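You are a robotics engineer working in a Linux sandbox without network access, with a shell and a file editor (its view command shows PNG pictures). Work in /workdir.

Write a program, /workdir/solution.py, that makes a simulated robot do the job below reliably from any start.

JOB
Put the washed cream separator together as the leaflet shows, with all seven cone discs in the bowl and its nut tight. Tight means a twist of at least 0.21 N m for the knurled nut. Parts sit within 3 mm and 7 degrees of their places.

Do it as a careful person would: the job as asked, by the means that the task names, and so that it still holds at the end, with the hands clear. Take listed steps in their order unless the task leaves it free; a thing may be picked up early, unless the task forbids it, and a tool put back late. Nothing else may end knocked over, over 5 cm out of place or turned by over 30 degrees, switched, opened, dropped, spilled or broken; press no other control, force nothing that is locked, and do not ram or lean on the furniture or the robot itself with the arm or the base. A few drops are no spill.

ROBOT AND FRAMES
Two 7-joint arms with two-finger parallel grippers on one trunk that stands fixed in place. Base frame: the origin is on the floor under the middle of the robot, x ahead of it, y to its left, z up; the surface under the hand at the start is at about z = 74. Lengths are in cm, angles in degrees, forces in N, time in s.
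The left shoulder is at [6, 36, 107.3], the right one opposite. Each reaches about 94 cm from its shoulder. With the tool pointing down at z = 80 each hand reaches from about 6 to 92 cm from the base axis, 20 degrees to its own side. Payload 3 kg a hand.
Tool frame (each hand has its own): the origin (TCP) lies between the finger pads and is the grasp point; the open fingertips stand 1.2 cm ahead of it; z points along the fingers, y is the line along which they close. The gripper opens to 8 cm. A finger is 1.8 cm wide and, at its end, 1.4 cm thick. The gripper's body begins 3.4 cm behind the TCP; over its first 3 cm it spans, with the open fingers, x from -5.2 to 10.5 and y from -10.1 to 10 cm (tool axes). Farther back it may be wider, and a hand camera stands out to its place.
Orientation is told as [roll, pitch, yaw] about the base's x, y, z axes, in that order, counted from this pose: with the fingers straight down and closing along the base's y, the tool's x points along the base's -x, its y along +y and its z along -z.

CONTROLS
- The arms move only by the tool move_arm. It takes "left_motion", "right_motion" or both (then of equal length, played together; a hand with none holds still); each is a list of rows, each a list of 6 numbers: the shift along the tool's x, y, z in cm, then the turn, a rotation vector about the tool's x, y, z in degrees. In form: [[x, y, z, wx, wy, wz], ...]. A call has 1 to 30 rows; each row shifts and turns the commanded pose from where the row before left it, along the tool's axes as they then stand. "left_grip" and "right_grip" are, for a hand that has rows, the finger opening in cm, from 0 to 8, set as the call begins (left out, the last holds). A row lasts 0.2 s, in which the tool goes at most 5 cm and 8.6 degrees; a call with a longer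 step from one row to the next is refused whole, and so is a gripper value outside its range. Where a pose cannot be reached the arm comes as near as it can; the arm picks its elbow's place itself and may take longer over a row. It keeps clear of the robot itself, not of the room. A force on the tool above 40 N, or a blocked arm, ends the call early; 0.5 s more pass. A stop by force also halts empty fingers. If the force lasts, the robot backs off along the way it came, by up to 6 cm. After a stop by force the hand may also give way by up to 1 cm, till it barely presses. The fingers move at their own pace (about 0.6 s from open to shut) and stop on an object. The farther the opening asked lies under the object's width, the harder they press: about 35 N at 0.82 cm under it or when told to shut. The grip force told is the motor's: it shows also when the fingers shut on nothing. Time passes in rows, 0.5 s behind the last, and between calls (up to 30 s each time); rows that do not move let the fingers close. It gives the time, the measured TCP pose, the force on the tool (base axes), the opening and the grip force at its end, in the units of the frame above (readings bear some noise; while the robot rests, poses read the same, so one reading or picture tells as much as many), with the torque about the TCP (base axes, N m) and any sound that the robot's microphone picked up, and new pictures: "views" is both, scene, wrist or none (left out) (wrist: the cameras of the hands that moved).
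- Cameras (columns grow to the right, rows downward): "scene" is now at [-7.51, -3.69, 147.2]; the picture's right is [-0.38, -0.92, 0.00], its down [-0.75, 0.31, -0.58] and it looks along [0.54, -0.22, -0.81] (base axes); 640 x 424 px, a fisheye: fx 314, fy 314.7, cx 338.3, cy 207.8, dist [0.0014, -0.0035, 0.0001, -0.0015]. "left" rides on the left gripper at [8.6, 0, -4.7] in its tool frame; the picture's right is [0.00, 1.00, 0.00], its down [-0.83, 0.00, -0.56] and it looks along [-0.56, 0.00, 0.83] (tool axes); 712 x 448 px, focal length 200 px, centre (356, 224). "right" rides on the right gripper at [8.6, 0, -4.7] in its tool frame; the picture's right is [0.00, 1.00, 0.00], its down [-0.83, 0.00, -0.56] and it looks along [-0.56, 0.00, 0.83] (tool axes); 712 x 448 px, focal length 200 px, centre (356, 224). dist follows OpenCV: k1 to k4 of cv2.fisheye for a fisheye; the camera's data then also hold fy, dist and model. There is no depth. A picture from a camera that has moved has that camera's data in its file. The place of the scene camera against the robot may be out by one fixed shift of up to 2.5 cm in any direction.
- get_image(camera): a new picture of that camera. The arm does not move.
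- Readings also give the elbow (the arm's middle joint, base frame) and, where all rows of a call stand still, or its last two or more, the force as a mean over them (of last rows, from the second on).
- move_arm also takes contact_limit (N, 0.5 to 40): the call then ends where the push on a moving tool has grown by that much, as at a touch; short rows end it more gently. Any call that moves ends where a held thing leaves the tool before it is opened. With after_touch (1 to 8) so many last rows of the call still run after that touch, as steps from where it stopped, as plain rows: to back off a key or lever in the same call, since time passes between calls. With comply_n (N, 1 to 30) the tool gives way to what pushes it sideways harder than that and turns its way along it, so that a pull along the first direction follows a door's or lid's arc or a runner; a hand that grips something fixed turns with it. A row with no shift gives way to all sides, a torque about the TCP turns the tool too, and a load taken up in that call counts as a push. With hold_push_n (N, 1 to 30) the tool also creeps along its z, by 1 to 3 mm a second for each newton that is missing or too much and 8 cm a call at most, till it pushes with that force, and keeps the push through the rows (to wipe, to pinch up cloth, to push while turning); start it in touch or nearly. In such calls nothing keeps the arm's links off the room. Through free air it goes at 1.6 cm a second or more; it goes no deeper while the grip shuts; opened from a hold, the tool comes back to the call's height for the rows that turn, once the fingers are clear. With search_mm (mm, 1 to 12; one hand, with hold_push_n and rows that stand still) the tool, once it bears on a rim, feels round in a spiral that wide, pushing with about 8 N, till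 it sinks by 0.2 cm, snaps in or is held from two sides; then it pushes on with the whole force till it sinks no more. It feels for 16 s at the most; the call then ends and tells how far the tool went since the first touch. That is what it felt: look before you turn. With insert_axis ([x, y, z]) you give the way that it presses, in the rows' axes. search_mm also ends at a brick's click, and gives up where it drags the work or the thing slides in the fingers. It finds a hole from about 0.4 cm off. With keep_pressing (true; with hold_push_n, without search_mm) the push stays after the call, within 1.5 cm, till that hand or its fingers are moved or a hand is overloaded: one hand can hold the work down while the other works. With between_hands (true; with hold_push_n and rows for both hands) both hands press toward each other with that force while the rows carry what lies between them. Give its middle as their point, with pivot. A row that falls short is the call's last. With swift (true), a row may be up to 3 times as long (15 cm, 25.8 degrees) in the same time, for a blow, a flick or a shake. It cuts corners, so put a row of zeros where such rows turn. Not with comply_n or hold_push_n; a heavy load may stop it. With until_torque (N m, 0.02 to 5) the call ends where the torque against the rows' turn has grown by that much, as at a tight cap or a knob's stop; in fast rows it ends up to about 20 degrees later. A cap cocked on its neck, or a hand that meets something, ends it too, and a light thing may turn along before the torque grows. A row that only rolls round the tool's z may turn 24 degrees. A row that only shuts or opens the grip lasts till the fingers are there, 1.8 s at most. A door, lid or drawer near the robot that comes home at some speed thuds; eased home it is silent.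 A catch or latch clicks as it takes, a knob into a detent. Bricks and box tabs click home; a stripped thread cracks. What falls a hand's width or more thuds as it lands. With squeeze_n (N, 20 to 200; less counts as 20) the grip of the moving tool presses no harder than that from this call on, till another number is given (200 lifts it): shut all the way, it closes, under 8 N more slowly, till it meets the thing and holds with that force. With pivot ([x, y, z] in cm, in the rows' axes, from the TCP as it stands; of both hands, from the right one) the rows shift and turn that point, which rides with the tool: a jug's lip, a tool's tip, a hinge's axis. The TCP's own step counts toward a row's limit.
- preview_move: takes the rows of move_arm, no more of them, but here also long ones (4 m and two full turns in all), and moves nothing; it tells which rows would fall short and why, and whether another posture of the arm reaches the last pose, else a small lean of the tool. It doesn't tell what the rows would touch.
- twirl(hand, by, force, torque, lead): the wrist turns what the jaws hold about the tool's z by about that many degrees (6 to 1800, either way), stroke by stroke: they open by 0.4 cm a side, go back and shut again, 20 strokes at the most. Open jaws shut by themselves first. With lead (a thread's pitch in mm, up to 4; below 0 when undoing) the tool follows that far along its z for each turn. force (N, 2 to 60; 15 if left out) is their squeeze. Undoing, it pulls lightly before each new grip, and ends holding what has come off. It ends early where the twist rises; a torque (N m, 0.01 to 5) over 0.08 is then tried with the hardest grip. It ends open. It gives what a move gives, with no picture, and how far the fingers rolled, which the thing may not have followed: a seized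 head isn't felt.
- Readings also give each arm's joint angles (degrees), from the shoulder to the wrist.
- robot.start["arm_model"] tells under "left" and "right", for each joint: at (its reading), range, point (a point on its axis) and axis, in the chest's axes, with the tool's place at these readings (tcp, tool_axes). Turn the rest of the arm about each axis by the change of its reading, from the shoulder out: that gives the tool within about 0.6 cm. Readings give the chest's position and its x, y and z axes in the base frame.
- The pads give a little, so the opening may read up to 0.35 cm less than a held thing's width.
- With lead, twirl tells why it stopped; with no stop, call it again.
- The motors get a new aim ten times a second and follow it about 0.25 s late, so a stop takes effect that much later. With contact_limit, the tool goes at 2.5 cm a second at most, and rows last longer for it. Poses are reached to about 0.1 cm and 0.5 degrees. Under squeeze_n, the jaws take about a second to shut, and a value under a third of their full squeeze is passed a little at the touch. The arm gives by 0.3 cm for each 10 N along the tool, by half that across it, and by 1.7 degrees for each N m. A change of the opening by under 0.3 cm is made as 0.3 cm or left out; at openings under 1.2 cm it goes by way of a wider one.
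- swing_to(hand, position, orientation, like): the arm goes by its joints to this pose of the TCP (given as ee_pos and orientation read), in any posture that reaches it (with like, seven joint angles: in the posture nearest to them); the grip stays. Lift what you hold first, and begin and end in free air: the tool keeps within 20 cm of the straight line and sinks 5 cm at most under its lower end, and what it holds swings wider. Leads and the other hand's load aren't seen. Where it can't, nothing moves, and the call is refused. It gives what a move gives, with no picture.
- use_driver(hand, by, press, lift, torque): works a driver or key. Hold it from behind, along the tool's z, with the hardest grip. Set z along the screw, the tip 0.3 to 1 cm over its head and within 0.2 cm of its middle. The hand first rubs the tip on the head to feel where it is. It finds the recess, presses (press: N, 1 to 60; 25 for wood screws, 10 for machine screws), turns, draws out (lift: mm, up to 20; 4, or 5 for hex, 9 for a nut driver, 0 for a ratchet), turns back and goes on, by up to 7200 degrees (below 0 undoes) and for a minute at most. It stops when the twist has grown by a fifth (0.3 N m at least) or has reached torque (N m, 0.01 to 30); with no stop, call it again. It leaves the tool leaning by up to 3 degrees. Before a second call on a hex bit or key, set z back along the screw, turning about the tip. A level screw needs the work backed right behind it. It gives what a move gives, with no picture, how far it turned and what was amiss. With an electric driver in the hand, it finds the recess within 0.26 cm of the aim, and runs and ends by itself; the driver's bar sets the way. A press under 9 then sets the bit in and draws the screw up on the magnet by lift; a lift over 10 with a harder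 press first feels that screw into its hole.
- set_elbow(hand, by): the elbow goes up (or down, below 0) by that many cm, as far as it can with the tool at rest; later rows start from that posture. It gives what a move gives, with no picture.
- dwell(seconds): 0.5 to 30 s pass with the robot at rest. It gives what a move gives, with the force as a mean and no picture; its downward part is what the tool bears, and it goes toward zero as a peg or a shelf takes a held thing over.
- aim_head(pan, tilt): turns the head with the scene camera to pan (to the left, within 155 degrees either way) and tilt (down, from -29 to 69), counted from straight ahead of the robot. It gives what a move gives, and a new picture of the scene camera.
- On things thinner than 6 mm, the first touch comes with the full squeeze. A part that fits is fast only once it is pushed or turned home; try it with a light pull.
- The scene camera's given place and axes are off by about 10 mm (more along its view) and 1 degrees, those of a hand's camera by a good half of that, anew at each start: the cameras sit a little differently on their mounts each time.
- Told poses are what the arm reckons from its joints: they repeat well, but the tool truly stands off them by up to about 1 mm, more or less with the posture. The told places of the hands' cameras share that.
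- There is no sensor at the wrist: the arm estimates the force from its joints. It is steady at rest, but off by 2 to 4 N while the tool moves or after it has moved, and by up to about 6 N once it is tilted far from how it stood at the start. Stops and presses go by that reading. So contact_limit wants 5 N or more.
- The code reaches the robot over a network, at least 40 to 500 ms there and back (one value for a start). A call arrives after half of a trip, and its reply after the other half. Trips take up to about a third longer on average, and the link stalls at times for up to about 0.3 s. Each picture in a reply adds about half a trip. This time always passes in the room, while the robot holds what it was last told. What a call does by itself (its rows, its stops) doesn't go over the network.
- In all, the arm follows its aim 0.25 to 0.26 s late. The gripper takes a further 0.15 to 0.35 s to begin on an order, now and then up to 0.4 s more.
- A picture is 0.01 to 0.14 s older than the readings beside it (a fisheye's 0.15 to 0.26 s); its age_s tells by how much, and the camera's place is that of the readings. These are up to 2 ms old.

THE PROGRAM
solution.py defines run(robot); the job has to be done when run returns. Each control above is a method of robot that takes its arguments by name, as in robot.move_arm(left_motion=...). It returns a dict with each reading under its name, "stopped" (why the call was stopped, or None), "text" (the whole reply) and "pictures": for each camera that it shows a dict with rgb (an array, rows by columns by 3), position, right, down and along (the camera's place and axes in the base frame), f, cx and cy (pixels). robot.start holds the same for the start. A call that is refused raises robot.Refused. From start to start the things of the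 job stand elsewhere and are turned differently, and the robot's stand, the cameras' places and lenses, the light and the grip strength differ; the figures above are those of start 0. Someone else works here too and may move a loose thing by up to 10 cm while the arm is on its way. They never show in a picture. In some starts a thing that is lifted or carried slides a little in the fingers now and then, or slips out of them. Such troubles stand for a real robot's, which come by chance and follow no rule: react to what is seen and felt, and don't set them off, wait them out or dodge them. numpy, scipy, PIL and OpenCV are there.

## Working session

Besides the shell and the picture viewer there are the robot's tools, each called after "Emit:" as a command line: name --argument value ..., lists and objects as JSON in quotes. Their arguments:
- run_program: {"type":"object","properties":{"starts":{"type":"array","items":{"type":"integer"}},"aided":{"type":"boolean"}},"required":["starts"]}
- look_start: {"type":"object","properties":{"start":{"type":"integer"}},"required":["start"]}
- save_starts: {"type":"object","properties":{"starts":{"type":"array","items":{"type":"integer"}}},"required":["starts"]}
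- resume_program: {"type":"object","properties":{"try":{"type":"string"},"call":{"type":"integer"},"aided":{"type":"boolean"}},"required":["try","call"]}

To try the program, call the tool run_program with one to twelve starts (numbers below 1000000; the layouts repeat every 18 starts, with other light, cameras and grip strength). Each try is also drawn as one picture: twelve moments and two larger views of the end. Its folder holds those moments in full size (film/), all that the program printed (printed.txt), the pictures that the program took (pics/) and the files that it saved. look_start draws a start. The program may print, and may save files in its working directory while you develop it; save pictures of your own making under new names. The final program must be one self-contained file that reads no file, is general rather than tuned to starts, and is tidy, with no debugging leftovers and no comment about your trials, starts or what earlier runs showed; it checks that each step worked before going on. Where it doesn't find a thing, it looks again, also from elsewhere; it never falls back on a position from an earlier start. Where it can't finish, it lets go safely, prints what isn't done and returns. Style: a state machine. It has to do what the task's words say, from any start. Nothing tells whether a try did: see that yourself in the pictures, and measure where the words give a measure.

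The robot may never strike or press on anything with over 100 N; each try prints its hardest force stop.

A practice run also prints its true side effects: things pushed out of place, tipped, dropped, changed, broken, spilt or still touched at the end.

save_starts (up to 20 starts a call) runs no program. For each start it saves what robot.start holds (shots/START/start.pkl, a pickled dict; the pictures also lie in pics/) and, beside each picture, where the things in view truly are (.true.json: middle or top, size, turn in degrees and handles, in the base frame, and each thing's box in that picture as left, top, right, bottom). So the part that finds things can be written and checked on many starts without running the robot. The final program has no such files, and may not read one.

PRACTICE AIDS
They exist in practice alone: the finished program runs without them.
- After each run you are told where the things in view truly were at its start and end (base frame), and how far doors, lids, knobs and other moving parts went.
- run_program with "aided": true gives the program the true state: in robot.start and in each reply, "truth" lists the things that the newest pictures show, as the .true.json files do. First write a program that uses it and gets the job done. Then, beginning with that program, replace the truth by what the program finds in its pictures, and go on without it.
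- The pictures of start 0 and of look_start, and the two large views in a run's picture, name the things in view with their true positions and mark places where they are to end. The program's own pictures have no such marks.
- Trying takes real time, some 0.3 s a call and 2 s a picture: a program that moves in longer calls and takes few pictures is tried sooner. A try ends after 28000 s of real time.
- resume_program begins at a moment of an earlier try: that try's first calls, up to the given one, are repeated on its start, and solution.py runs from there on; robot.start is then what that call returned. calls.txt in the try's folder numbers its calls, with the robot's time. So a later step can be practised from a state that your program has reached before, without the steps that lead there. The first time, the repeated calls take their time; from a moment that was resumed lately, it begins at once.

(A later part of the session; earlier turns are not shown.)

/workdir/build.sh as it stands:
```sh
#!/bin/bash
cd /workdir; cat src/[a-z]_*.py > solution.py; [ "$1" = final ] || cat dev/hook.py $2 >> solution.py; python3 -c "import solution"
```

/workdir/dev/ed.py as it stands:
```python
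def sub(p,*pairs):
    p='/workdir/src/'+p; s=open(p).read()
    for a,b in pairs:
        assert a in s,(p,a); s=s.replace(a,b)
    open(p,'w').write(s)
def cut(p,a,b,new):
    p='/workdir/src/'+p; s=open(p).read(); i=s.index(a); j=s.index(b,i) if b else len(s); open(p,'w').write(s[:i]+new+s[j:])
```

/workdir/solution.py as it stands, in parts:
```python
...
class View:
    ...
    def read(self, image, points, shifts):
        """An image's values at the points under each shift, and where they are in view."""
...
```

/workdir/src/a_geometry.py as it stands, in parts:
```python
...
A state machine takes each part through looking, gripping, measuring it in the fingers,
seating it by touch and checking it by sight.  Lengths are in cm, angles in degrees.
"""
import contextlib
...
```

```bash
cd /workdir && cat src/d_scene.py
```

```text
# ---------------------------------------------------------------------------- the scene

SEEN = 0.3


def column(pose, half, radius, top, bore=-np.inf):
    """An obstacle that stands on the table: a rounded box or a tube, as one row of numbers."""
    return [*pose.p[:2], *pose.R[:2, 0], *half, radius, bore, top]


def columns_of(thing):
    """A few columns that cover a thing in its present pose; a casing's wall is a tube."""
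    pose, shape = thing.pose, thing.shape
    radii, heights = np.vstack([shape.outline, np.mean(shape.sides, 1)]).T
    centres = pose(np.outer(heights, UP))
    hollow = thing.kind in CASINGS and pose.tilt < 15
    wall = hollow & (radii > 4.5) & (heights > 1.5)
    tops = centres[:, 2] + radii * np.sin(np.radians(pose.tilt)) * np.where(hollow & ~wall, -1, 1)
    bores = np.where(wall, radii - 0.32, -np.inf)
    kept = []
    for i in np.argsort(-tops - radii):
        if not any(tops[j] > tops[i] - 0.2 and bores[j] <= bores[i] + 0.4
                   and radii[j] + 0.2 > radii[i] + length(centres[i, :2] - centres[j, :2])
                   for j in kept):
            kept.append(i)
    columns = [column(Pose(centres[i]), (0, 0), radii[i], tops[i], bores[i]) for i in kept]
    if thing.kind in SPOUT_YAW:
        for point in pose(lattice([5.9, 7.1, 8.3, 9.5], [0], [3.5])):
            columns.append(column(Pose(point), (0, 0), 1.1, point[2]))
    if thing.kind == "drive":
        columns += [column(pose, (6.2, 6.6), 0, TABLE + 0.8),
                    column(pose @ Pose([-5.2, 0, 0]), (0.8, 3.2), 0, TABLE + 3.4)]
    return columns


def clearance(balls, columns):
    """Distance from each ball (x, y, z, radius) to the nearest of the columns."""
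    nearest = np.full(balls.shape[:-1], 50.0, np.float32)
    px, py, pz, size = np.moveaxis(balls.astype(np.float32), -1, 0)
    for x, y, cos, sin, half_x, half_y, radius, bore, top in np.array(columns, np.float32):
        a = abs((px - x) * cos + (py - y) * sin) - half_x
        b = abs((py - y) * cos - (px - x) * sin) - half_y
        aside = outside(a, b)
        nearest = np.minimum(nearest, outside(np.maximum(aside - radius, bore - aside), pz - top))
    return nearest - size


def outside(a, b):
    """Signed distance to a corner, given the signed distances to its two faces."""
    return np.where((a > 0) & (b > 0), np.sqrt(a * a + b * b), np.maximum(a, b))


def best_pose(views, kind, poses, shifts=NO_SHIFT, scenery=()):
    """The pose and shift under which the views show the kind best."""
    scores = np.array([likeness(views, SHAPES[kind], pose, shifts, scenery, 150) for pose in poses])
    i, j = np.unravel_index(scores.argmax(), scores.shape)
    return poses[i].shifted(shifts[j])


def nearest_views(views, point, count=5):
    seeing = [view for view in views if view.sees(point + lattice([-2, 2], [-2, 2], [2])).any()]
    return sorted(seeing, key=lambda view: length(view.pose.p - point))[:count]


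def fitted(views, thing, reaches, scenery):
    """The thing, fitted to the edges in the views and scored."""
    adjust(views, [thing], reaches, scenery)
    thing.score = likeness(views, thing.shape, thing.pose, scenery=scenery)[0]
    return thing


def refit(views, thing, reach, scenery):
    """The thing as the views show it, within a reach of where it was believed to be."""
    pose = thing.pose
    for half, step in ((reach, 0.15), (0.15, 0.05)):
        shifts = lattice(span(half, step), span(half, step), [0])
        pose = best_pose(views, thing.kind, [pose], shifts, scenery)
    if thing.kind == "base" or pose.tilt > 3:
        return fitted(views, Thing(thing.kind, pose, (1, 1, 0.3, 4, 4, 5)), (3, 2, 2, 1.5), scenery)
    return fitted(views, Thing(thing.kind, pose), (2, 1.5, 1.5), scenery)


def refit_held(views, thing, tool, scenery):
    """A thing in the fingers, where it may have slid or swung between the pads."""
    swung = [tool @ Pose(R=turn([0, pitch, 0])) @ tool.inverse() @ thing.pose
             for pitch in span(24, 3)]
    down = lattice([0], [0], np.arange(-1.6, -0.2, 0.08))
    anywhere = lattice(span(1.2, 0.12), span(0.1, 0.1), span(1.2, 0.12)) @ tool.R.T
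    best = None
    for poses, shifts, margin in (([thing.pose], NO_SHIFT, 0), ([thing.pose], down, 0.05),
                                  (swung, NO_SHIFT, 0.05), (swung, anywhere, 0.12)):
        pose = best_pose(views, thing.kind, poses, shifts, scenery)
        found = fitted(views, Thing(thing.kind, pose, (0.1, 0.1, 0.04, 1, 2, 1), tool),
                       (4, 3, 2, 1.5), scenery)
        if not best or found.score > max(SEEN, best.score + margin):
            best = found
    return best


def refit_seated(views, thing, scenery):
    """A thing on the stack, where it may have stuck above its seat."""
    play = 0.3 if thing.kind == "float" else 0.03
    shifts = np.vstack([lattice(span(3 * play, 0.2), span(3 * play, 0.2), np.arange(-0.6, 4, 0.08)),
                        lattice(*[span(0.36 * (thing.kind in CASINGS), 0.06)] * 2, [0])])
    pose = best_pose(views, thing.kind, [thing.pose], shifts, scenery)
    if thing.kind in SPOUT_YAW:
        pose = best_yaw(views, Thing(thing.kind, pose), span(60, 2)).pose
    return fitted(views, Thing(thing.kind, pose, (play, play, 0.3, 3, 3, 3)), (3, 2, 1.5, 1.5),
                  scenery)


def fit_anyhow(views, kind, middle, scenery):
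    """A thing of a kind that lies near a point in any attitude."""
    shape = SHAPES[kind]
    half = 0.9 + 0.15 * max(2 * shape.radius, shape.height)
    coarse, fine = (lattice(*[span(reach, reach / count)] * 3)
                    for reach, count in ((half, 5), (half / 5, 2)))
    hits = []
    for R in tilted(range(0, 91 if kind in REVERSIBLE else 181, 15)):
        pose = Pose(middle - R[:, 2] * shape.height / 2, R)
        pose = pose.shifted(max(0, TABLE - shape.lowest(pose)[2]) * UP)
        shifts = coarse[shape.lowest(pose)[2] + coarse[:, 2] > TABLE - 0.5]
        scores = likeness(views, shape, pose, shifts, scenery, 70)
        hits.append((scores.max(), pose.shifted(shifts[scores.argmax()])))
    found = []
    for _, pose in sorted(hits, key=lambda hit: -hit[0])[:8] + hits[:1]:
        for reaches in ((6, 4, 4, 3, 2), (3, 2, 1.5)):
            pose = best_pose(views, kind, [pose], fine, scenery)
            frame = Pose(pose(shape.height / 2 * UP))
            thing = fitted(views, Thing(kind, pose, (1, 1, 1, 9, 9, 9), frame), reaches, scenery)
            if kind in SPOUT_YAW:
                thing = best_yaw(views, thing, span(180, 4))
            pose = thing.pose
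        found.append(thing)
    upright = max(found, key=lambda thing: thing.score - (thing.pose.tilt > 10))
    level = Pose(upright.middle - shape.height / 2 * UP, spin(upright.pose.yaw))
    level = fitted(views, Thing(kind, level, (1, 1, 1, 0.1, 0.1, 5)), (3, 2, 1.5), scenery)
    return max(found + [level], key=lambda thing: belief(views, thing) + 0.04 * (thing is level))


def belief(views, thing):
    """A fit's score; more if it accounts for many edges, less if it is sunk into the table."""
    edges = sum(len(view.edges(thing.shape, thing.pose)[0]) for view in views)
    sunk = max(0, TABLE - 0.2 - thing.shape.lowest(thing.pose)[2])
    return thing.score + 0.12 * np.log(1 + edges) - 0.15 * sunk


def yaw_scores(views, thing, yaws, scenery=()):
    """How well a thing's straight edges match the views when it is turned by each of the yaws."""
    shape = thing.shape
    if thing.kind in CHANNELS:
        shape, scenery = CHANNELS[thing.kind], [thing, *scenery]
    return np.array([likeness(views, shape, thing.pose @ Pose(R=spin(yaw)), NO_SHIFT, scenery,
                              2000)[0] for yaw in yaws])


def best_yaw(views, thing, yaws):
    """The thing, turned about its axis so that its straight edges match the views."""
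    near = nearest_views(views, thing.pose.p, 6)
    pose = thing.pose @ Pose(R=spin(yaws[yaw_scores(near, thing, yaws).argmax()]))
    return fitted(near, Thing(thing.kind, pose), (3, 2, 1.5), ())


def spout_turn(views, spout, scenery):
    """How far a spout's channel is seen turned from the spout's pose; NaN if it isn't seen."""
    yaws = span(180, 1.5)
    scores = yaw_scores(views, spout, yaws, scenery)
    return yaws[scores.argmax()] if scores.max() > SEEN else np.nan


def spout_shift(before, after, spout):
    """How far a spout's channel has moved between two views from the same place."""
    points = spout.pose(lattice(np.arange(7, 11, 0.15), span(1.35, 0.15), [2.6]))
    shifts = lattice(span(0.6, 0.03), span(0.6, 0.03), [0])
    changes = (after.read(after.grain, points, shifts)[0]
               - before.read(before.grain, points, NO_SHIFT)[0])
    return length(shifts[(changes ** 2).sum((1, 2)).argmin()])


class Scene:
    """Where everything stands: the drive, the loose parts, the stack and the furniture."""

    def __init__(self):
        self.drive = self.holder = None
        self.steps, self.loose, self.stack = list(STEPS), [], []
        self.boards, self.pegs, self.furniture = [], [], []

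    @property
    def things(self):
        return [self.drive] + self.stack + self.loose

    @property
    def kinds(self):
        return [kind for kind, _ in self.steps]

    def others(self, thing):
        return [other for other in self.things if other is not thing]

    def columns(self, things):
        fixed = self.boards + self.pegs + self.furniture
        return fixed + [row for thing in things for row in columns_of(thing)]

    def seat(self, step):
        """Where the part of a step belongs: on its carrier, as near the axis as the play allows."""
        kind, height = self.steps[step]
        drive = self.drive.pose
        carriers = [drive] + [thing.pose for thing in self.stack if thing.kind in CASINGS]
        aside = (carriers[-1].p - drive.p) * [1, 1, 0]
        play = 0 if kind == "stopper" else min(0.09, length(aside))
        return Pose(drive.p + aside - play * unit(aside) + height * UP,
                    spin(drive.yaw + SPOUT_YAW.get(kind, 0)))

    def at_step(self, step, without):
        """The scene as it will be when a later step begins."""
        future = copy.copy(self)
        future.stack = [Thing(self.kinds[i], self.seat(i)) for i in range(step)]
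        future.loose = [t for t in self.loose if t.kind in self.kinds[step:] and t is not without]
        return future

    def on_stack(self, pose):
        return length((pose.p - self.drive.pose.p)[:2]) < 5 and pose.p[2] > TABLE + 4

    def on_table(self, points, margin):
        local = self.drive.pose.local(points)
        return (abs(local[..., :2] - [11.7, 0]) < np.array([35.5, 66.3]) - margin).all(-1)

    def table_area(self):
        corners = self.drive.pose(lattice([-24, 40], [-66, 66], [0]))
        return list(zip(corners.min(0), corners.max(0) - 1))[:2]

    def missing(self):
        """The kinds of the parts that have not been found."""
        wanted = self.kinds
        for thing in self.loose + self.stack:
            wanted.remove(thing.kind)
        return wanted

    def find_drive(self, views):
        """Find the drive in either camera's views; tells whether it is there."""
        for own in by_camera(views):
            for found in search(own, "drive", [Pose(TABLE * UP)], ((30, 90), (-54, 42)))[:1]:
                if found.score > (self.drive.score if self.drive else 0.35):
                    self.drive = best_yaw(own, found, span(42, 3))
                    self.find_furniture(own)
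        return bool(self.drive)

    def find_parts(self, views):
        """Find the parts on the draining boards, and from them the boards; then the rest."""
        self.loose = []
        self.take_matches(views, RACK_HEIGHT.items())
        if not set(self.missing()) & set(RACK_HEIGHT):
            self.place_boards()
            kinds = self.missing()
            self.take_matches(views, [(kind, 0) for kind in kinds]
                              + [(kind, BOARD) for kind in kinds if SHAPES[kind].radius < 4])
        return not self.missing()

    def take_matches(self, views, rests):
        """Search for kinds at their heights; where two claim one place, the better match wins."""
        matches = [thing for kind, height in rests
                   for thing in search(views, kind, [Pose((TABLE + height) * UP)],
                                       self.table_area(), 10 if kind == "disc" else 4)
                   if height != BOARD or self.ground(thing.pose.p) > TABLE]
        for thing in sorted(matches, key=lambda thing: -thing.score):
            if thing.score > 0.2 and thing.kind in self.missing() and self.has_room_for(thing):
                spout = thing.kind in SPOUT_YAW
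                self.loose.append(best_yaw(views, thing, span(180, 3)) if spout else thing)

    def ground(self, points):
        """Height of the table or the board under a point (or points)."""
        balls = np.insert(points * [1, 1, 0] + TABLE * UP, 3, 0, axis=-1)
        return TABLE + BOARD * (clearance(balls, self.boards) < 0.5)

    def has_room_for(self, thing):
        return all(length((thing.middle - other.middle)[:2])
                   > 0.7 * (thing.shape.radius + other.shape.radius) for other in self.things)

    def knows(self, thing):
        """Whether a match is only a second sight of a known thing."""
        reach = 0.22 if self.on_stack(thing.pose) else 1.0
        return any(length(thing.middle - other.middle) < reach for other in self.things
                   if other.shape.colour == thing.shape.colour)

    def vanished(self, view, things):
        """Those of the things that the view ought to show clearly, and doesn't."""
        shifts, gone = lattice(span(0.45, 0.15), span(0.45, 0.15), [0]), []
        for thing in things:
            shape, pose, others = thing.shape, thing.pose, self.others(thing)
            if (length(pose.p - view.pose.p) < 35
                    and view.sees(view.edges(shape, pose)[0], others).mean() > 0.7
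                    and likeness([view], shape, pose, shifts, others).max() < 0.2):
                gone.append(thing)
        return gone

    def sightings(self, views, kind, area):
        """Points at which a lost part may be: by its outline at rest, then by its colour."""
        shape, middles = SHAPES[kind], []
        rests = [shape.resting(R, TABLE + height) for height in (0, BOARD)
                 for R in tilted((0, *FALLEN_TILTS.get(kind, ())))]
        rests += [Pose((TABLE + RACK_HEIGHT[kind]) * UP)] if kind in RACK_HEIGHT else []
        for thing in search(views, kind, rests, area, 14):
            if (thing.score > 0.2 and self.has_room_for(thing) and self.on_table(thing.middle, 1)
                    and clearance(np.append(thing.middle, 0), self.furniture) > 0
                    and all(length(thing.middle - middle) > 3 for middle in middles)):
                middles.append(thing.middle)
        yield from middles[:2]
        yield from self.strays(views, kind)

    def strays(self, views, kind):
        """Middles of the patches of a kind's colour that no known thing accounts for."""
        shape, drive = SHAPES[kind], self.drive.pose
        points = drive(np.vstack([
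            lattice(np.arange(-24, 40, 0.6), span(66, 0.6), np.arange(0.4, 6.5, 0.7)),
            lattice(span(7, 0.6), span(7, 0.6), np.arange(6.7, 26, 0.7))]))
        votes = np.zeros(len(points))
        for view in views:
            colour, seen = view.read(view.tint(shape.colour, True), points, NO_SHIFT)
            votes += seen[0] & (colour[0] > 0.6)
        points = points[votes > 1]
        points = points[clearance(np.insert(points, 3, 0, axis=1), self.furniture) > 0.5]
        votes, vetoes = np.zeros((2, len(points)))
        for view in views:
            colour, seen = view.read(view.tint(shape.colour, True), points, NO_SHIFT)
            seen = seen[0] & (length(points - view.pose.p) < 55)
            known = view.read(view.cover(self.things), points, NO_SHIFT)[0][0] > 0
            votes += (seen & ~known) * ramp(colour[0], 0.4, 1)
            vetoes += seen & ~known & (colour[0] < 0.3)
        points = points[(votes > 1.5) & (votes > 5 * vetoes)]
        size, middles = np.hypot(shape.radius, shape.height / 2), []
        points = points[thin_out(points, 4000)]
        while len(points) > 5 and len(middles) < 2:
            neighbours = cKDTree(points).query_ball_point(points, size, return_length=True)
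            middle = points[neighbours.argmax()]
            for _ in range(3):
                middle = points[length(points - middle) < 1.6 * size].mean(0)
            middles.append(middle)
            points = points[length(points - middle) > 1.6 * size]
        return middles

    def calibrate(self, views):
        """Fit the cameras' mounts and the places of all things to one another."""
        mounts = [own[0].mount for own in by_camera(views)]
        for drifts in ([], [view.drift for view in views]):
            offsets = mounts + drifts + [thing.offset for thing in self.things]
            adjust(views, self.things, (3, 2, 1.5, 1.5), offsets=offsets)
            self.loose = [refit(nearest_views(views, thing.pose.p), thing, 0.5, self.others(thing))
                          for thing in self.loose]

    def register(self, view):
        """Correct a view for the arm's small errors, by the drive and what stands on it."""
        marks = [self.drive] + [t for t in self.stack if t.kind not in ("ring", "disc", "float")]
        view.drift = Offset([0.05, 0.05, 0.015, 0.03, 0.03, 0.03])
        scenery = [thing for thing in self.things if thing not in marks]
        adjust([view], marks, (2.5, 2, 1.5), scenery, [view.drift])

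    def refit_top(self, view):
        """Measure where the stack's top part stands within its play; tells whether it is there."""
        top = self.stack[-1]
        found = refit([view], top, 0.6, self.others(top))
        if found.score > SEEN:
            self.stack[-1] = Thing(top.kind, Pose(found.pose.at_height(top.pose.p[2]).p))
        return found.score > SEEN / 2

    def stands_in_vat(self, thing):
        return thing.kind == "stopper" and self.on_stack(thing.pose) and thing.pose.tilt < 15

    def unstack(self, step):
        """Count the parts from a step on as loose and unseen; a stopper stays in its vat."""
        self.loose += [Thing(thing.kind, thing.pose) for thing in self.stack[step:]]
        del self.stack[step:]
        if any(map(self.stands_in_vat, self.loose)):
            self.steps[-2:] = [("stopped vat", self.steps[-2][1])]
            self.loose = [Thing("stopped vat", thing.pose) if thing.kind == "vat" else thing
                          for thing in self.loose if thing.kind != "stopper"]

    def uncovered(self):
        """The loose parts that lie on the stack, from the top casing upward."""
        parts = sorted((thing for thing in self.loose if self.on_stack(thing.pose)),
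                       key=lambda thing: thing.pose.p[2])
        return parts[max([0] + [i for i, thing in enumerate(parts) if thing.kind in CASINGS]):]

    def place_boards(self):
        """Place the draining boards with their pegs and rails, by the parts that rest on them."""
        pegs = np.array([thing.pose.p for thing in self.loose if thing.kind in ("disc", "neck")])
        centre, size, yaw = cv2.minAreaRect(pegs[:, :2].astype(np.float32))
        ring, stopper = (next(thing.pose.p for thing in self.loose if thing.kind == kind)
                         for kind in ("ring", "stopper"))
        self.holder = Pose(stopper)
        large = Pose([*centre, 0], spin(yaw))
        small = Pose(ring + 1.2 * unit(ring - stopper), spin(bearing(ring - stopper) + 90))
        self.boards = [column(large, np.array(size) / 2 + 3.7, 0, TABLE + BOARD),
                       column(small, (3.8, 10.6), 0, TABLE + BOARD)]
        self.pegs = [column(Pose(peg), (0, 0), 0.8, TABLE + 4.5) for peg in pegs]
        self.pegs += [column(Pose(stopper), (0, 0), 1.4, TABLE + 2.7),
                      column(small @ Pose([0, -6.4, 0]), (0, 0), 0.7, TABLE + 2.3)]
        self.pegs += [column(small @ Pose([0, y, 0]), (3.4, 0.3), 0, TABLE + 1.5) for y in (0, 2.4)]

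    def find_furniture(self, views):
        """Place the leaflet and the two walls beside the table."""
        poses = [self.drive.pose @ Pose([26, 0, 0], spin(yaw)) for yaw in span(24, 1.5)]
        pose = best_pose(views, "leaflet", poses, lattice(span(14, 0.35), span(24, 8), [0]))
        pose = best_pose(views, "leaflet", [pose], lattice([0], span(20, 0.3), [0]) @ pose.R.T)
        self.furniture = [column(pose @ Pose([(x + 17) / 2, 0, 0]), ((17 - x) / 2, 21.1), 0,
                                 TABLE + 3.1 + x * 1.73) for x in np.arange(0, 15, 1.5)]
        self.furniture += [column(self.drive.pose @ Pose([0, 77, 0]), (80, 10), 0, WALL_TOP),
                           column(self.drive.pose @ Pose([58, 0, 0]), (10, 80), 0, WALL_TOP)]
```

```bash
cd /workdir && cat dev/hook.py dev/x_rev.py dev/x_loop.py dev/verify.py; ls runs/067_start15; cat runs/067_start15/printed.txt | head -50
```

```text
# ---- development only: log and record
import pickle, time, traceback
np.set_printoptions(precision=2,suppress=True,linewidth=220)
KN={'bowl base':'base','rubber ring':'ring','cone disc':'disc','necked disc':'neck','bowl hood':'hood','milk spout':'milk','cream spout':'cream','float chamber':'chamber','float':'float','milk vat':'vat','vat stopper':'stopper','knurled nut':'nut'}
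LOG=[]; REC=[]; DEV={}
def log(*a):
    LOG.append(' '.join(f'{x:.2f}' if isinstance(x,(float,np.floating)) else str(x) for x in a))
    if DEV.get('echo'): print(LOG[-1])
def strip(r):
    r=dict(r); r['pictures']={k:{a:(cv2.imencode('.png',np.asarray(b),[cv2.IMWRITE_PNG_COMPRESSION,1])[1] if a=='rgb' and False else b) for a,b in p.items() if a!='rgb'} for k,p in (r.get('pictures') or {}).items()}; return r
class Recorder:
    def __init__(s,r): s.r=r; s.start=r.start; s.Refused=r.Refused; REC.append(('start',{},strip(r.start)))
    def __getattr__(s,name):
        def f(**k):
            try: r=getattr(s.r,name)(**k)
            except s.Refused as e: REC.append((name,k,str(e))); log('  REFUSED',name,e); raise
            REC.append((name,k,strip(r)))
            if r.get('pictures'): DEV['truth']=r.get('truth',[])
            h=k.get('hand') or ('left' if 'left_motion' in k else 'right')
            if name=='preview_move':
                if 'every row' not in r['text']: log('  preview',r['text'][:200].replace('\n',' '))
            elif name!='get_image':
                DEV['t']=r['t']; extra={a:b for a,b in r.items() if not a.startswith(('left','right','chest','head','stop')) and a not in('t','text','pictures','truth')}
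                if r['stopped'] or extra: log('  #%d'%(len(REC)-1),name,np.array(r[h+'_ee_pos']),'w',r[h+'_gripper_width'],str(r['stopped']).replace('the force on the tool changed by as much as was asked','TOUCH').split('; the c')[0][-110:],extra or '')
            return r
        return f
def _err(t):
    best=None
    for x in DEV.get('truth',[]):
        if KN.get(x['name'])==t.kind.split()[-1]:
            c=t.pose([2.5*(t.kind in SPOUT_YAW),0,t.shape.height/2]); e=c-x['centre']
            if best is None or length(e)<length(best[0]): best=(e,x['tilt'])
    return f'err {best[0]} truetilt {best[1]}' if best else ''
def _fit(name):
    f=globals()[name]
    def g(views,thing,*a,**k):
        t=f(views,thing,*a,**k)
        if DEV.get('state')!='survey':
            R=a[0].R if name=='refit_held' else np.eye(3)
            log('  #%d'%(len(REC)-1),name,t.kind,'score',t.score,'d',(t.middle-thing.middle)@R,'rot',(turn_vector(t.pose.R@thing.pose.R.T)@R).round(1),_err(t))
            if 'fit' in DEV: DEV['fit'](name,views,thing,t)
        return t
    globals()[name]=g
for _n in ('refit','refit_held','refit_seated'): _fit(_n)
_fa=fit_anyhow
def fit_anyhow(views,kind,middle,scenery):
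    t=_fa(views,kind,middle,scenery); log('  #%d'%(len(REC)-1),'anyhow',kind,len(views),'at',middle,'->',t.middle,'tilt %.0f'%t.pose.tilt,'score',t.score,_err(t)); return t
_tw=Arms.try_twist
def _tw2(s,*a):
    x=_tw(s,*a); log('  twist',x,[(r[a[0]+'_wrist_torque'][2],r[a[0]+'_orientation'][2]) for n,k,r in REC[-4:]]); return x
Arms.try_twist=_tw2
def _state(name):
    f=getattr(Job,name)
    def g(s,*a):
        DEV['state']=name; DEV['job']=s; r=f(s,*a); nxt=getattr(r,'__name__',r)
        if name=='survey' and nxt=='choose': log('survey drive',s.scene.drive.pose.p,s.scene.drive.pose.yaw,*[m.value for m in s.arms.mounts.values()])
        elif name=='choose' and nxt=='approach':
            p=s.plan; ts=lambda t:'%.0f/%.0f'%(Pose(R=t.R@FINGERS_DOWN).yaw,Pose(R=t.R@FINGERS_DOWN).tilt)
            log('STEP',s.step,s.part.kind,'try',len(s.tried),'#%d'%len(REC),'t',round(DEV['t']),'real',round(time.time()-DEV['t0']),p.hand,p.grip.style,s.part.pose.p,ts(p.pick),ts(p.place),'cost',p.cost,'' if s.scene.on_stack(p.goal) else f'ASIDE {p.goal.p}')
        elif name in('lower','set_by') and nxt=='release': log('  foot',s.foot()-s.plan.goal.p[2],'xy',((s.tool@s.hold.inverse()).p-s.goal().p)[:2])
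        elif (name,nxt) not in(('approach','grasp'),('grasp','carry'),('carry','lower'),('carry','set_by'),('release','check'),('check','accept'),('check','tighten'),('tighten','accept'),("choose","finish"),('release','choose'),('inspect','choose')): log('  !!',name,'->',nxt,'#%d'%len(REC),'w',s.arms.opening(s.hand))
        return r
    g.__name__=name; setattr(Job,name,g)
for _n in 'survey choose approach grasp carry set_by lower release check tighten lost find judge press recentre put_down inspect rebuild'.split(): _state(_n)
def run(robot):
    t=DEV['t0']=time.time(); c=time.process_time()
    try: Job(Recorder(robot)).run()
    except Exception: print(traceback.format_exc()[-900:])
    finally:
        open('log.txt','w').write('\n'.join(LOG)+'\n'); pickle.dump(REC,open('rec.pkl','wb'))
        import resource; print('MB',resource.getrusage(0).ru_maxrss//1000,'real',round(time.time()-t),'cpu',round(time.process_time()-c),' '.join(l.split()[1]+'>'+l.split()[3]+l.split()[4] for l in LOG if '!!' in l and 'find -> judge' not in l)[:420])
SHOW={'milk spout':'milk','cream spout':'cream','float chamber':'cham','float':'FLOAT','milk vat':'vat','vat stopper':'stop'}
def tr(J,truth=None):
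    o=[]; D=J.scene.drive.pose
    for t in truth or DEV['truth']:
        if t['name'] in SHOW:
            c=np.array(t['centre'],float); s='spout' in t['name']
            if s: c-=2.5*heading(t['yaw'])
            o.append(f"{SHOW[t['name']]}[{10*(c[0]-D.p[0]):.0f},{10*(c[1]-D.p[1]):.0f},{c[2]}]"+(f"{t['yaw']:.0f}" if s else '')+(f"/{t['tilt']}" if t['tilt'] else ''))
    return ' '.join(o).replace('-0,','0,')
def now(J,names=None):
    T=J.arms.robot.get_image(camera=J.hand)['truth']; return tr(J,[t for t in T if not names or SHOW.get(t['name']) in names] or T[:1])
_survey=Job.survey
def _x(J):
    _survey(J); J.set_aside=['nut']; J.scene.steps[1:12]=[('hood',7.55)]
    return J.choose
Job.survey=_x
_ss=spout_shift
def spout_shift(a,b,s):
    w=_ss(a,b,s); print('WAY %.2f'%w,tr(DEV['job']) if s.kind=='cream' else '',end=' ' if s.kind=='milk' else '\n'); return w
PROVOKE=0
RNG=np.random.default_rng(); STAT={}; BUDGET=450
def state(J):
    T=J.arms.robot.get_image(camera=J.hand)['truth']; DEV['truth']=T
    return {SHOW[t['name']]:np.r_[t['centre'],t['yaw']*.1,t['tilt']*.1] for t in T if t['name'] in SHOW}
def trial(J):
    A=J.arms; h=J.hand; S=DEV.get('S') or state(J)
    def chk(tag):
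        nonlocal S
        N=state(J); ks=[k for k in ('milk','cream','cham','FLOAT') if k in S and k in N]
        d=max([length((N[k]-S[k])[:3]) for k in ks]+[abs(wrap(10*(N[k]-S[k])[3]))*.08 for k in ks if k!='FLOAT']+[0]); DEV['S']=S={**S,**N}
        n=STAT.setdefault(tag,[0,0,0]); n[0]+=1; log('chk',tag,'#%d'%(len(REC)-1),d,tr(J))
        if d>.22: n[1]+=1; print('J',tag,'#%d'%(len(REC)-1),tr(J,[t for t in DEV['truth'] if SHOW.get(t['name']) in('cream','cham','FLOAT')])); return True
        n[2]+=d>.14
    R=DEV['R']; c=S['vat'][:3]+1.6*UP; pick=Pose(c+3.2*UP,R)
    A.go(h,pick.shifted(3*UP),step=1.5,grip=3.2); A.feel(h,pick); A.fingers(h,0,squeeze_n=200)
    j=False
    for i in range(6):
        A.send(h,[[0,0,.05*(-1)**i,0,0,RNG.uniform(-.3,.3)]]); A.reading=A.robot.dwell(seconds=8); j=chk('dwell')
        if j: break
    A.fingers(h,3.2); A.rise(h,3)
    return j or chk('open')
_fin=Job.finish
def _loop(J):
    sc=J.scene
    if J.step<len(sc.steps): return _fin(J)
    if DEV.pop('pending',0): print('MISSED',tr(J)); return J.rebuild
    if sc.kinds[-1]!='stopper':
        print('ok',now(J,['cream','cham','FLOAT','vat']))
        sc.steps[-1:]=STEPS[-2:]; p=sc.stack[-1].pose; sc.stack[-1:]=[Thing('vat',p),Thing('stopper',p.shifted(.9*UP))]
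    if 'end' not in DEV: print(DEV['was'][DEV['was'].index('cream'):],'->',now(J,['cream','cham','FLOAT','vat','stop']))
    DEV.setdefault('end',DEV['t']+BUDGET); J.rebuilds=0; A=J.arms; J.hand=DEV['h']; DEV['S']=None
    if DEV['t']<DEV['end']:
        A.park(OTHER[J.hand]); A.travel(J.hand,Pose(sc.drive.pose.p+31*UP,DEV['R']))
    while DEV['t']<DEV['end']:
        if trial(J):
            A.rise(J.hand,3); DEV['pending']=1
            J.part=sc.stack.pop(); sc.loose.append(J.part); J.plan=DEV['plan']; J.tried=[J.plan.pick]; return J.check
    _fin(J)
_loop.__name__='finish'; Job.finish=_loop
_rb=Job.rebuild
def _r(J): DEV.pop('pending',0); return _rb(J)
_r.__name__='rebuild'; Job.rebuild=_r
_ps=Job.push_stopper
def _p(J):
    DEV['h'],DEV['R'],DEV['plan']=J.hand,attitude(yaw_of(J.tool)),J.plan; t=J.arms.reading['t']; r=_ps(J); DEV['was']=tr(J)
    print('push',r,'%.1fs foot %.2f'%(J.arms.reading['t']-t,J.foot()-J.seat.p[2]),J.arms.reading[J.hand+'_ft_force'],end=' '); return r
Job.push_stopper=_p
_ss2=_ss
def spout_shift(a,b,s):
    w=_ss2(a,b,s); print('%.2f'%w,end=' '); log('shift',w,tr(DEV['job'])); return w
_print=print
def print(*a,**k):
    if str(a[0]).startswith(('The s','reset','pushed')): log(*a)
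    elif a[0]=='MB': _print(' '.join(f'{k}:{v[1]}+{v[2]}/{v[0]}' for k,v in STAT.items()),a[3],a[6].replace('choose>rebuild','R').replace('rebuild>choose','').replace('judge>choose','').replace('choose>find','f')[:300])
    else: _print(*a,**k)
# verify.py batch start:x,y ... : close views of the hidden parts in runs of the final build
exec(open('/workdir/dev/use.py').read())
rows=[[],[],[],[]]; events=[]
for a in sys.argv[2:]:
    n,xy=a.split(':'); xy=[float(v) for v in xy.split(',')]; d=f'/workdir/runs/{sys.argv[1]}_start{n}'
    C=[l.split() for l in open(d+'/calls.txt') if l[0].isdigit()]; names=[c[3] for c in C]
    G=[i for i,c in enumerate(names) if c=='get_image']
    F=sorted([f for f in glob.glob(d+'/pics/*.png') if 'scene' not in f],key=lambda f:int(os.path.basename(f).split('_')[0]))[-len(G):]
    tw=[i for i,c in enumerate(names) if c=='twirl']
    def crop(f,z,r,size=150):
        p=loadpic(f); A=np.array([p['right'],p['down'],p['along']]); q=A@(np.r_[xy,z]-p['position'])
        if q[2]<5 or length(q)>27: return None
        u=p['f']*q[:2]/q[2]+[p['cx'],p['cy']]; s=size/(2*r*p['f']/q[2])
        if abs(u[0]-356)>60: return None
        return cv2.warpAffine(p['rgb'],np.array([[-s,0,size/2+s*u[0]],[0,-s,size/2+s*u[1]]]),(size,size),flags=cv2.INTER_CUBIC)
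    def best(col,z,r,lo,hi):
        out=[]
        for g,f in zip(G,F):
            if lo<g<hi and 'preview_move' in names[g+1:g+3] and 'preview_move' not in names[g-3:g]:
                im=crop(f,z,r)
                if im is not None: out.append((tint(im[30:-30,30:-30],col).mean(),g,im))
        return max(out,key=lambda o:o[0])[1:]
    g=next(g for g in G if g>tw[-1])
    for row,(g,im) in zip(rows,(best('orange',81.6,5,30,tw[0]-100),best('yellow',85.2,5,tw[0]-70,tw[0]-20),(g,crop(F[G.index(g)],87,5)),best('red',91,6,tw[-1],999))): row.append(label(im,f'{n} #{g+1}'))
    s=''.join(c[0] for c in names)
    import re
    for m in re.finditer(r'g(m*p+m+g){3,}',s):
        if m.start()>30:
            i=G.index(m.start()); print(n,'search from call',m.start()+1,'to',m.end(),m[0])
            events+=[label(cv2.resize(loadpic(F[j])['rgb'][::-1,::-1][:400,106:606],(300,240),interpolation=cv2.INTER_AREA),f'{n} #{G[j]+1}') for j in range(i-1,i+4)]
    print(n,'twirls',[round(float(C[i][1])-float(C[i-1][1])) for i in tw],'pictures',len(G))
sheet(sum(rows,[]),len(rows[0]))
if events: sheet(events,5,'/workdir/pics/e.png')
calls.txt
film
film.png
log.txt
pics
printed.txt
rec.pkl
solution.py
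push True 2.6s foot 0.01 [0.4, 1.6, 0.6] 0.07 0.07 cream[-1,1,87.1]-135 cham[-2,1,90.3] FLOAT[-1,1,90.5] vat[-2,0,94.4] -> cream[-1,1,87.1]-135 cham[-2,0,90.3] FLOAT[-1,1,90.5] vat[-3,-1,94.4]
J dwell #185 cream[-2,-1,87.1]-133 cham[-3,-1,90.3] FLOAT[-3,0,90.5]
0.36 0.48 0.07 0.08 ok cream[0,0,87.1]-134 cham[0,0,90.3] FLOAT[0,-1,90.5] vat[0,0,94.4]
J dwell #435 cream[-1,0,87.1]-138 cham[-2,0,90.3] FLOAT[-1,2,90.5]
0.47 0.70 0.00 0.07 ok cream[0,-1,87.1]-135 cham[0,-1,90.3] FLOAT[0,-1,90.5] vat[-1,-1,94.4]
dwell:2+0/2 1254 R#197 #197 check>find#446 judge>accept#464 R#471 #471
```

```bash
cd /workdir && sed -n 1,75p runs/067_start15/log.txt | cut -c1-200; for s in 114 126 128 131 133 134 135 138 139 143 15; do echo -n "$s: "; head -1 runs/067_start$s/printed.txt | cut -c1-250; done
```

```text
survey drive [ 51.05 -17.01  73.99] 0.00 [ 0.38 -0.21 -0.2  -0.12 -0.06 -0.09] [-0.51 -0.27  0.27 -0.5   0.02 -0.24]
STEP 0 base try 1 #33 t 77 real 168 left across [66.37 -2.88 74.07] -30/0 -52/0 cost 1.71 
  #36 refit base score 0.62 d [ 0.04 -0.01  0.04] rot [-0.2 -0.1 -0. ] err [ 0.09 -0.09  0.11] truetilt 0
  #41 refit_held base score 0.57 d [ 0.08 -0.01  0.08] rot [ 0.1 -0.1 -0. ] err [-0.01 -0.01  0.02] truetilt 1
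  #43 move_arm [ 51.09 -17.14  88.81] w 1.55 stopped in row 8 (left hand): TOUCH 
  #50 move_arm [ 51.11 -17.1   87.54] w 1.55 stopped in row 7 (left hand): TOUCH 
  foot 0.05 xy [-0.02 -0.05]
  #53 refit_seated base score 0.54 d [-0.02  0.    0.03] rot [-0.1  0.  -0. ] err [ 0.03 -0.    0.02] truetilt 0
STEP 1 hood try 1 #55 t 108 real 201 left across [76.61 21.29 74.05] -15/0 -52/0 cost 1.64 
  #56 refit hood score 0.68 d [0.01 0.04 0.  ] rot [-0. -0.  0.] err [ 0.12 -0.08  0.11] truetilt 0
  #61 refit_held hood score 0.61 d [0.12 0.02 0.04] rot [-0.  -0.3 -0. ] err [0.01 0.06 0.03] truetilt 0
  #63 move_arm [ 51.15 -17.12  87.7 ] w 3.33 stopped in row 18 (left hand): TOUCH 
  foot -0.10 xy [0.06 0.03]
  #66 refit_seated hood score 0.56 d [ 0.03  0.04 -0.13] rot [-0.4  0.1  0. ] err [-0.02  0.03  0.06] truetilt 0
STEP 2 milk try 1 #69 t 138 real 229 right channel [ 58.06 -40.09  74.06] 15/8 -45/8 cost 3.24 
  #70 refit milk score 0.54 d [-0.01  0.06  0.  ] rot [-0.   0.  -0.4] err [0.03 0.12 0.1 ] truetilt 0
  #75 refit_held milk score 0.36 d [-0.01  0.05 -0.03] rot [ 0.  -0.2 -0.2] err [0.01 0.06 0.08] truetilt 0
  #78 refit_held milk score 0.36 d [-0.02 -0.07 -0.03] rot [-0.1 -0.3  0.5] err [ 0.07 -0.05  0.03] truetilt 0
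  #80 move_arm [ 45.37 -11.32  82.84] w 1.81 stopped in row 9 (right hand): TOUCH 
  foot 0.07 xy [ 0.05 -0.01]
  #83 refit_seated milk score 0.60 d [ 0.06 -0.01  0.11] rot [-0.5 -0.   0.4] err [ 0.03 -0.06  0.12] truetilt 0
STEP 3 cream try 1 #85 t 164 real 260 right channel [ 38.97 -35.07  73.96] 93/8 45/8 cost 11.31 
  #86 refit cream score 0.59 d [-0.02  0.08  0.01] rot [-0.   0.   0.1] err [-0.01  0.11 -0.04] truetilt 0
  #91 refit_held cream score 0.63 d [ 0.05  0.06 -0.02] rot [-0.3  0.1 -0.4] err [ 0.05  0.04 -0.05] truetilt 1
  #94 refit_held cream score 0.61 d [ 0.07 -0.06  0.03] rot [-0.   0.   0.1] err [0.04 0.   0.01] truetilt 0
  #96 move_arm [ 46.07 -21.97  87.38] w 1.78 stopped in row 11 (right hand): TOUCH 
  foot -0.02 xy [0.1  0.01]
  #99 refit_seated cream score 0.55 d [0.09 0.08 0.03] rot [-0.1 -0.2 -0.7] err [0.05 0.03 0.02] truetilt 0
STEP 4 chamber try 1 #102 t 190 real 289 right wall [ 40.41 -62.28  74.03] -60/8 30/8 cost 2.49 
  #103 refit chamber score 0.70 d [-0.06  0.07 -0.01] rot [ 0.  -0.   0.1] err [-0.06  0.09  0.03] truetilt 0
  #108 refit_held chamber score 0.63 d [-0.06 -0.07 -0.02] rot [ 0.6 -0.2 -0.1] err [ 0.03 -0.08  0.04] truetilt 0
  #110 move_arm [ 48.64 -12.75  91.49] w 0.33 stopped in row 11 (right hand): TOUCH 
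  foot 0.02 xy [0.01 0.02]
  #113 refit_seated chamber score 0.63 d [-0.08 -0.    0.02] rot [-0.1 -0.   0. ] err [ 0.1  -0.08  0.02] truetilt 0
STEP 5 float try 1 #116 t 215 real 317 right across [35.46 -9.02 73.98] 23/8 23/8 cost 3.70 
  #117 refit float score 0.65 d [-0.07  0.06  0.  ] rot [ 0.  0. -0.] err [-0.01  0.04 -0.02] truetilt 0
  #122 refit_held float score 0.57 d [-0.01 -0.06 -0.01] rot [-0.1  0.3 -0. ] err [ 0.08 -0.04 -0.06] truetilt 0
  #125 refit_held float score 0.59 d [ 0.06  0.02 -0.  ] rot [-0.3 -0.2 -0. ] err [ 0.07  0.01 -0.03] truetilt 0
  foot 0.12 xy [0.   0.01]
  #130 refit_seated float score 0.66 d [-0.28 -0.03  0.27] rot [ 2.4 -2.8 -0. ] err [-0.23 -0.13  0.26] truetilt 0
  #133 refit_seated float score 0.70 d [-0.06  0.07  0.14] rot [-0.1  0.5  0. ] err [-0.01 -0.04  0.12] truetilt 0
STEP 6 vat try 1 #139 t 245 real 346 right wall [ 64.09 -61.74  74.1 ] -23/0 30/0 cost 0.00 
  #140 refit vat score 0.68 d [ 0.01  0.03 -0.04] rot [0.1 0.  0.3] err [-0.    0.09  0.07] truetilt 0
  #145 refit_held vat score 0.50 d [-0.09 -0.1   0.09] rot [-0.5 -0.2 -0.4] err [ 0.04 -0.01  0.05] truetilt 1
  #147 move_arm [ 47.53 -11.    96.77] w 0.33 stopped in row 10 (right hand): TOUCH 
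  foot 0.03 xy [-0.03  0.11]
  #150 refit_seated vat score 0.53 d [-0.06  0.01  0.03] rot [-0.1  0.  -0. ] err [0.09 0.01 0.02] truetilt 0
STEP 7 stopper try 1 #153 t 270 real 373 right across [58.95 14.14 75.07] 45/0 23/0 cost 1.14 
  #154 refit stopper score 0.62 d [-0.08  0.15  0.  ] rot [-0.  0. -0.] 
  #159 refit vat score 0.53 d [-0.    0.01 -0.01] rot [-0.  0.  0.] err [ 0.09  0.01 -0.01] truetilt 0
  #159 refit_held stopper score 0.58 d [-0.03 -0.05 -0.01] rot [ 0.2 -0.8  0. ] 
  #162 refit vat score 0.52 d [ 0. -0. -0.] rot [0. 0. 0.] err [ 0.09  0.01 -0.01] truetilt 0
  #162 refit_held stopper score 0.51 d [ 0.05 -0.03 -0.01] rot [-0.1  0.4 -0. ] 
  #164 move_arm [ 51.03 -16.95 100.4 ] w 1.66 stopped in row 7 (right hand): TOUCH 
  #165 refit vat score 0.54 d [-0.01  0.01  0.01] rot [0. 0. 0.] err [0.08 0.01 0.  ] truetilt 0
  #165 refit_held stopper score 0.49 d [-0.02  0.01 -0.02] rot [ 0.3 -0.1  0. ] 
  #166 move_arm [ 51.16 -16.91  99.18] w 1.66 stopped in row 7 (right hand): TOUCH 
  foot 0.01 xy [0.24 0.01]
  #169 refit_seated stopper score 0.54 d [-0.02 -0.    0.11] rot [ 0.1 -0.3 -0. ] 
shift 0.07 milk[0,0,82.7]135 cream[-1,1,87.1]-135 cham[-2,0,90.3] FLOAT[-1,1,90.5] vat[-3,-1,94.4]
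shift 0.07 milk[0,0,82.7]135 cream[-1,1,87.1]-135 cham[-2,0,90.3] FLOAT[-1,1,90.5] vat[-3,-1,94.4]
chk dwell #185 0.22 milk[-2,0,82.7]136 cream[-2,-1,87.1]-133 cham[-3,-1,90.3] FLOAT[-3,0,90.5] vat[-5,-2,94.9]/1
  #189 refit_seated stopper score 0.53 d [-0.01  0.11 -0.17] rot [-1.5 -0.1  0. ] 
shift 0.36 milk[-2,0,82.7]136 cream[-2,-1,87.1]-133 cham[-3,-1,90.3] FLOAT[-3,0,90.5] vat[-4,0,94.4]
shift 0.48 milk[-2,0,82.7]136 cream[-2,-1,87.1]-133 cham[-3,-1,90.3] FLOAT[-3,0,90.5] vat[-4,0,94.4]
  !! choose -> rebuild #197 w 7.99
The stack has been jolted; its top is put on afresh.
  !! rebuild -> choose #197 w 7.99
  #214 anyhow stopped vat 3 at [ 51.05 -17.01  95.54] -> [ 50.74 -16.9   95.59] tilt 0 score 0.57 err [0.04 0.1  1.19] truetilt 0
STEP 2 stopped vat try 1 #216 t 354 real 475 right across [ 50.74 -16.9   91.34] 22/0 -0/0 cost 0.67 ASIDE [ 61.05 -37.    74.01]
  #217 refit stopped vat score 0.53 d [ 0.03 -0.01 -0.01] rot [-0.  0. -0.] err [0.07 0.09 1.18] truetilt 0
  #223 refit_held stopped vat score 0.55 d [0.03 0.06 0.06] rot [ 0. -0.  0.] err [0.05 0.08 1.14] truetilt 0
  #225 move_arm [ 61.11 -37.02  81.91] w 1.66 stopped in row 10 (right hand): TOUCH 
  #226 move_arm [ 61.08 -37.01  81.9 ] w 1.66 stopped in row 7 (right hand): TOUCH 
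  foot -0.05 xy [ 0.05 -0.  ]
114: push True 2.9s foot -0.00 [0.4, 0.9, -0.4] 0.03 0.03 cream[1,0,87.1]-135 cham[0,0,90.3] FLOAT[0,0,90.5] vat[0,0,94.4] -> cream[1,0,87.1]-135 cham[0,0,90.3] FLOAT[0,0,90.5] vat[0,0,94.4]
126: push True 3.9s foot 0.07 [0.4, 0.2, 3.4] 0.03 0.11 cream[2,0,87.1]-135 cham[0,1,90.3] FLOAT[-1,0,90.5] vat[-1,1,94.5] -> cream[1,0,87.1]-135 cham[0,1,90.3] FLOAT[-1,1,90.5] vat[-1,2,94.4]
128: push True 3.1s foot 0.00 [2.3, 0.9, 2.9] 0.07 0.26 0.03 0.03 ok cream[1,0,87.1]-136 cham[0,1,90.3] FLOAT[0,0,90.5] vat[0,0,94.4]
131: push True 3.2s foot 0.05 [-0.5, 0.9, 2.0] 0.03 0.04 cream[1,0,87.1]-135 cham[0,-1,90.3] FLOAT[-1,0,90.5] vat[0,0,94.4] -> cream[1,0,87.1]-135 cham[0,0,90.3] FLOAT[-1,0,90.5] vat[-1,0,94.4]
133: push True 3.4s foot -0.13 [-0.7, -0.1, -1.0] 0.00 0.03 cream[2,0,87.1]-135 cham[1,0,90.3] FLOAT[-1,0,90.5] vat[0,0,94.4] -> cream[2,0,87.1]-135 cham[0,0,90.3] FLOAT[-1,0,90.5] vat[0,0,94.4]
134: push True 3.2s foot 0.06 [-1.0, 1.8, 1.2] 0.00 0.00 cream[0,0,87.1]-135 cham[1,0,90.3] FLOAT[0,1,90.5] vat[1,1,94.4] -> cream[0,0,87.1]-135 cham[2,0,90.3] FLOAT[0,0,90.5] vat[2,0,94.4]
135: push True 2.6s foot -0.02 [0.0, -1.4, 1.9] 0.06 0.04 cream[1,2,87.1]-135 cham[1,2,90.3] FLOAT[0,1,90.5] vat[0,2,94.4] -> cream[1,2,87.1]-135 cham[0,2,90.3] FLOAT[-1,1,90.5] vat[0,1,94.4]
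138: push True 2.9s foot 0.05 [1.3, 0.1, 2.7] 0.03 0.07 cream[1,-1,87.1]-135 cham[-1,-1,90.3] FLOAT[-1,0,90.5] vat[-1,0,94.4] -> cream[1,-1,87.1]-135 cham[-1,0,90.3] FLOAT[-1,0,90.5] vat[-1,0,94.4]
139: push True 2.5s foot 0.06 [-0.4, 1.9, 1.9] 0.06 0.07 cream[1,0,87.1]-135 cham[0,0,90.3] FLOAT[1,1,90.5] vat[-1,1,94.4] -> cream[1,0,87.1]-135 cham[0,0,90.3] FLOAT[0,0,90.5] vat[-1,1,94.4]
143: push True 3.0s foot 0.08 [-1.6, 0.7, 1.5] 0.03 0.03 cream[0,1,87.1]-135 cham[2,1,90.3] FLOAT[1,0,90.5] vat[0,1,94.4] -> cream[0,1,87.1]-135 cham[1,1,90.3] FLOAT[0,0,90.5] vat[0,1,94.4]
15: push True 2.6s foot 0.01 [0.4, 1.6, 0.6] 0.07 0.07 cream[-1,1,87.1]-135 cham[-2,1,90.3] FLOAT[-1,1,90.5] vat[-2,0,94.4] -> cream[-1,1,87.1]-135 cham[-2,0,90.3] FLOAT[-1,1,90.5] vat[-3,-1,94.4]
```

```bash
cd /workdir && python3 - <<'E'
exec(open('dev/ed.py').read())
sub('src/a_geometry.py',("""seating it by touch and checking it by sight.  Lengths are in cm, angles in degrees.
""","""seating it by touch and checking it by sight.  A part that has been moved or has slipped is
looked for again, and the top of the stack is put on afresh if it has been jolted.
Lengths are in cm, angles in degrees.
"""))
E
./build.sh final && cp solution.py dev/old/solution_final068.py && md5sum solution.py && head -12 solution.py && grep -n "DEV\|log(\|truth\|open(" solution.py
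```

```text
f1cda4ab7826ab15e6b79c303d07545a  solution.py
"""Put the cream separator together with two arms and their hand cameras.

The parts are bodies of revolution.  They are found by matching their outlines with the
edges and colours in the hand cameras' pictures, and the same fit calibrates the cameras.
A state machine takes each part through looking, gripping, measuring it in the fingers,
seating it by touch and checking it by sight.  Lengths are in cm, angles in degrees.
"""
import contextlib
import copy
import itertools
from collections import namedtuple

360:    warm, gold = np.log((red + 8) / (green + 8)), np.log((green + 8) / (blue + 8))
800:    return thing.score + 0.12 * np.log(1 + edges) - 0.15 * sunk
Traceback (most recent call last):
  File "<stdin>", line 2, in <module>
  File "<string>", line 2, in sub
FileNotFoundError: [Errno 2] No such file or directory: '/workdir/src/src/a_geometry.py'
```

```bash
cd /workdir && python3 - <<'E'
exec(open('dev/ed.py').read())
sub('a_geometry.py',("""seating it by touch and checking it by sight.  Lengths are in cm, angles in degrees.
""","""seating it by touch and checking it by sight.  A part that has been moved or has slipped is
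looked for again, and the top of the stack is put on afresh if it has been jolted.
Lengths are in cm, angles in degrees.
"""))
E
./build.sh final && cp solution.py dev/old/solution_final068.py && md5sum solution.py && head -10 solution.py; free -m; df -h /workdir | tail -1
```

```text
c24fc7153327a83253cf82553084f63c  solution.py
"""Put the cream separator together with two arms and their hand cameras.

The parts are bodies of revolution.  They are found by matching their outlines with the
edges and colours in the hand cameras' pictures, and the same fit calibrates the cameras.
A state machine takes each part through looking, gripping, measuring it in the fingers,
seating it by touch and checking it by sight.  A part that has been moved or has slipped is
looked for again, and the top of the stack is put on afresh if it has been jolted.
Lengths are in cm, angles in degrees.
"""
import contextlib
               total        used        free      shared  buff/cache   available
Mem:            3984         371        3469          13         384        3613
Swap:              0           0           0
/dev/vda        252G  4.4G   77G   6% /
```

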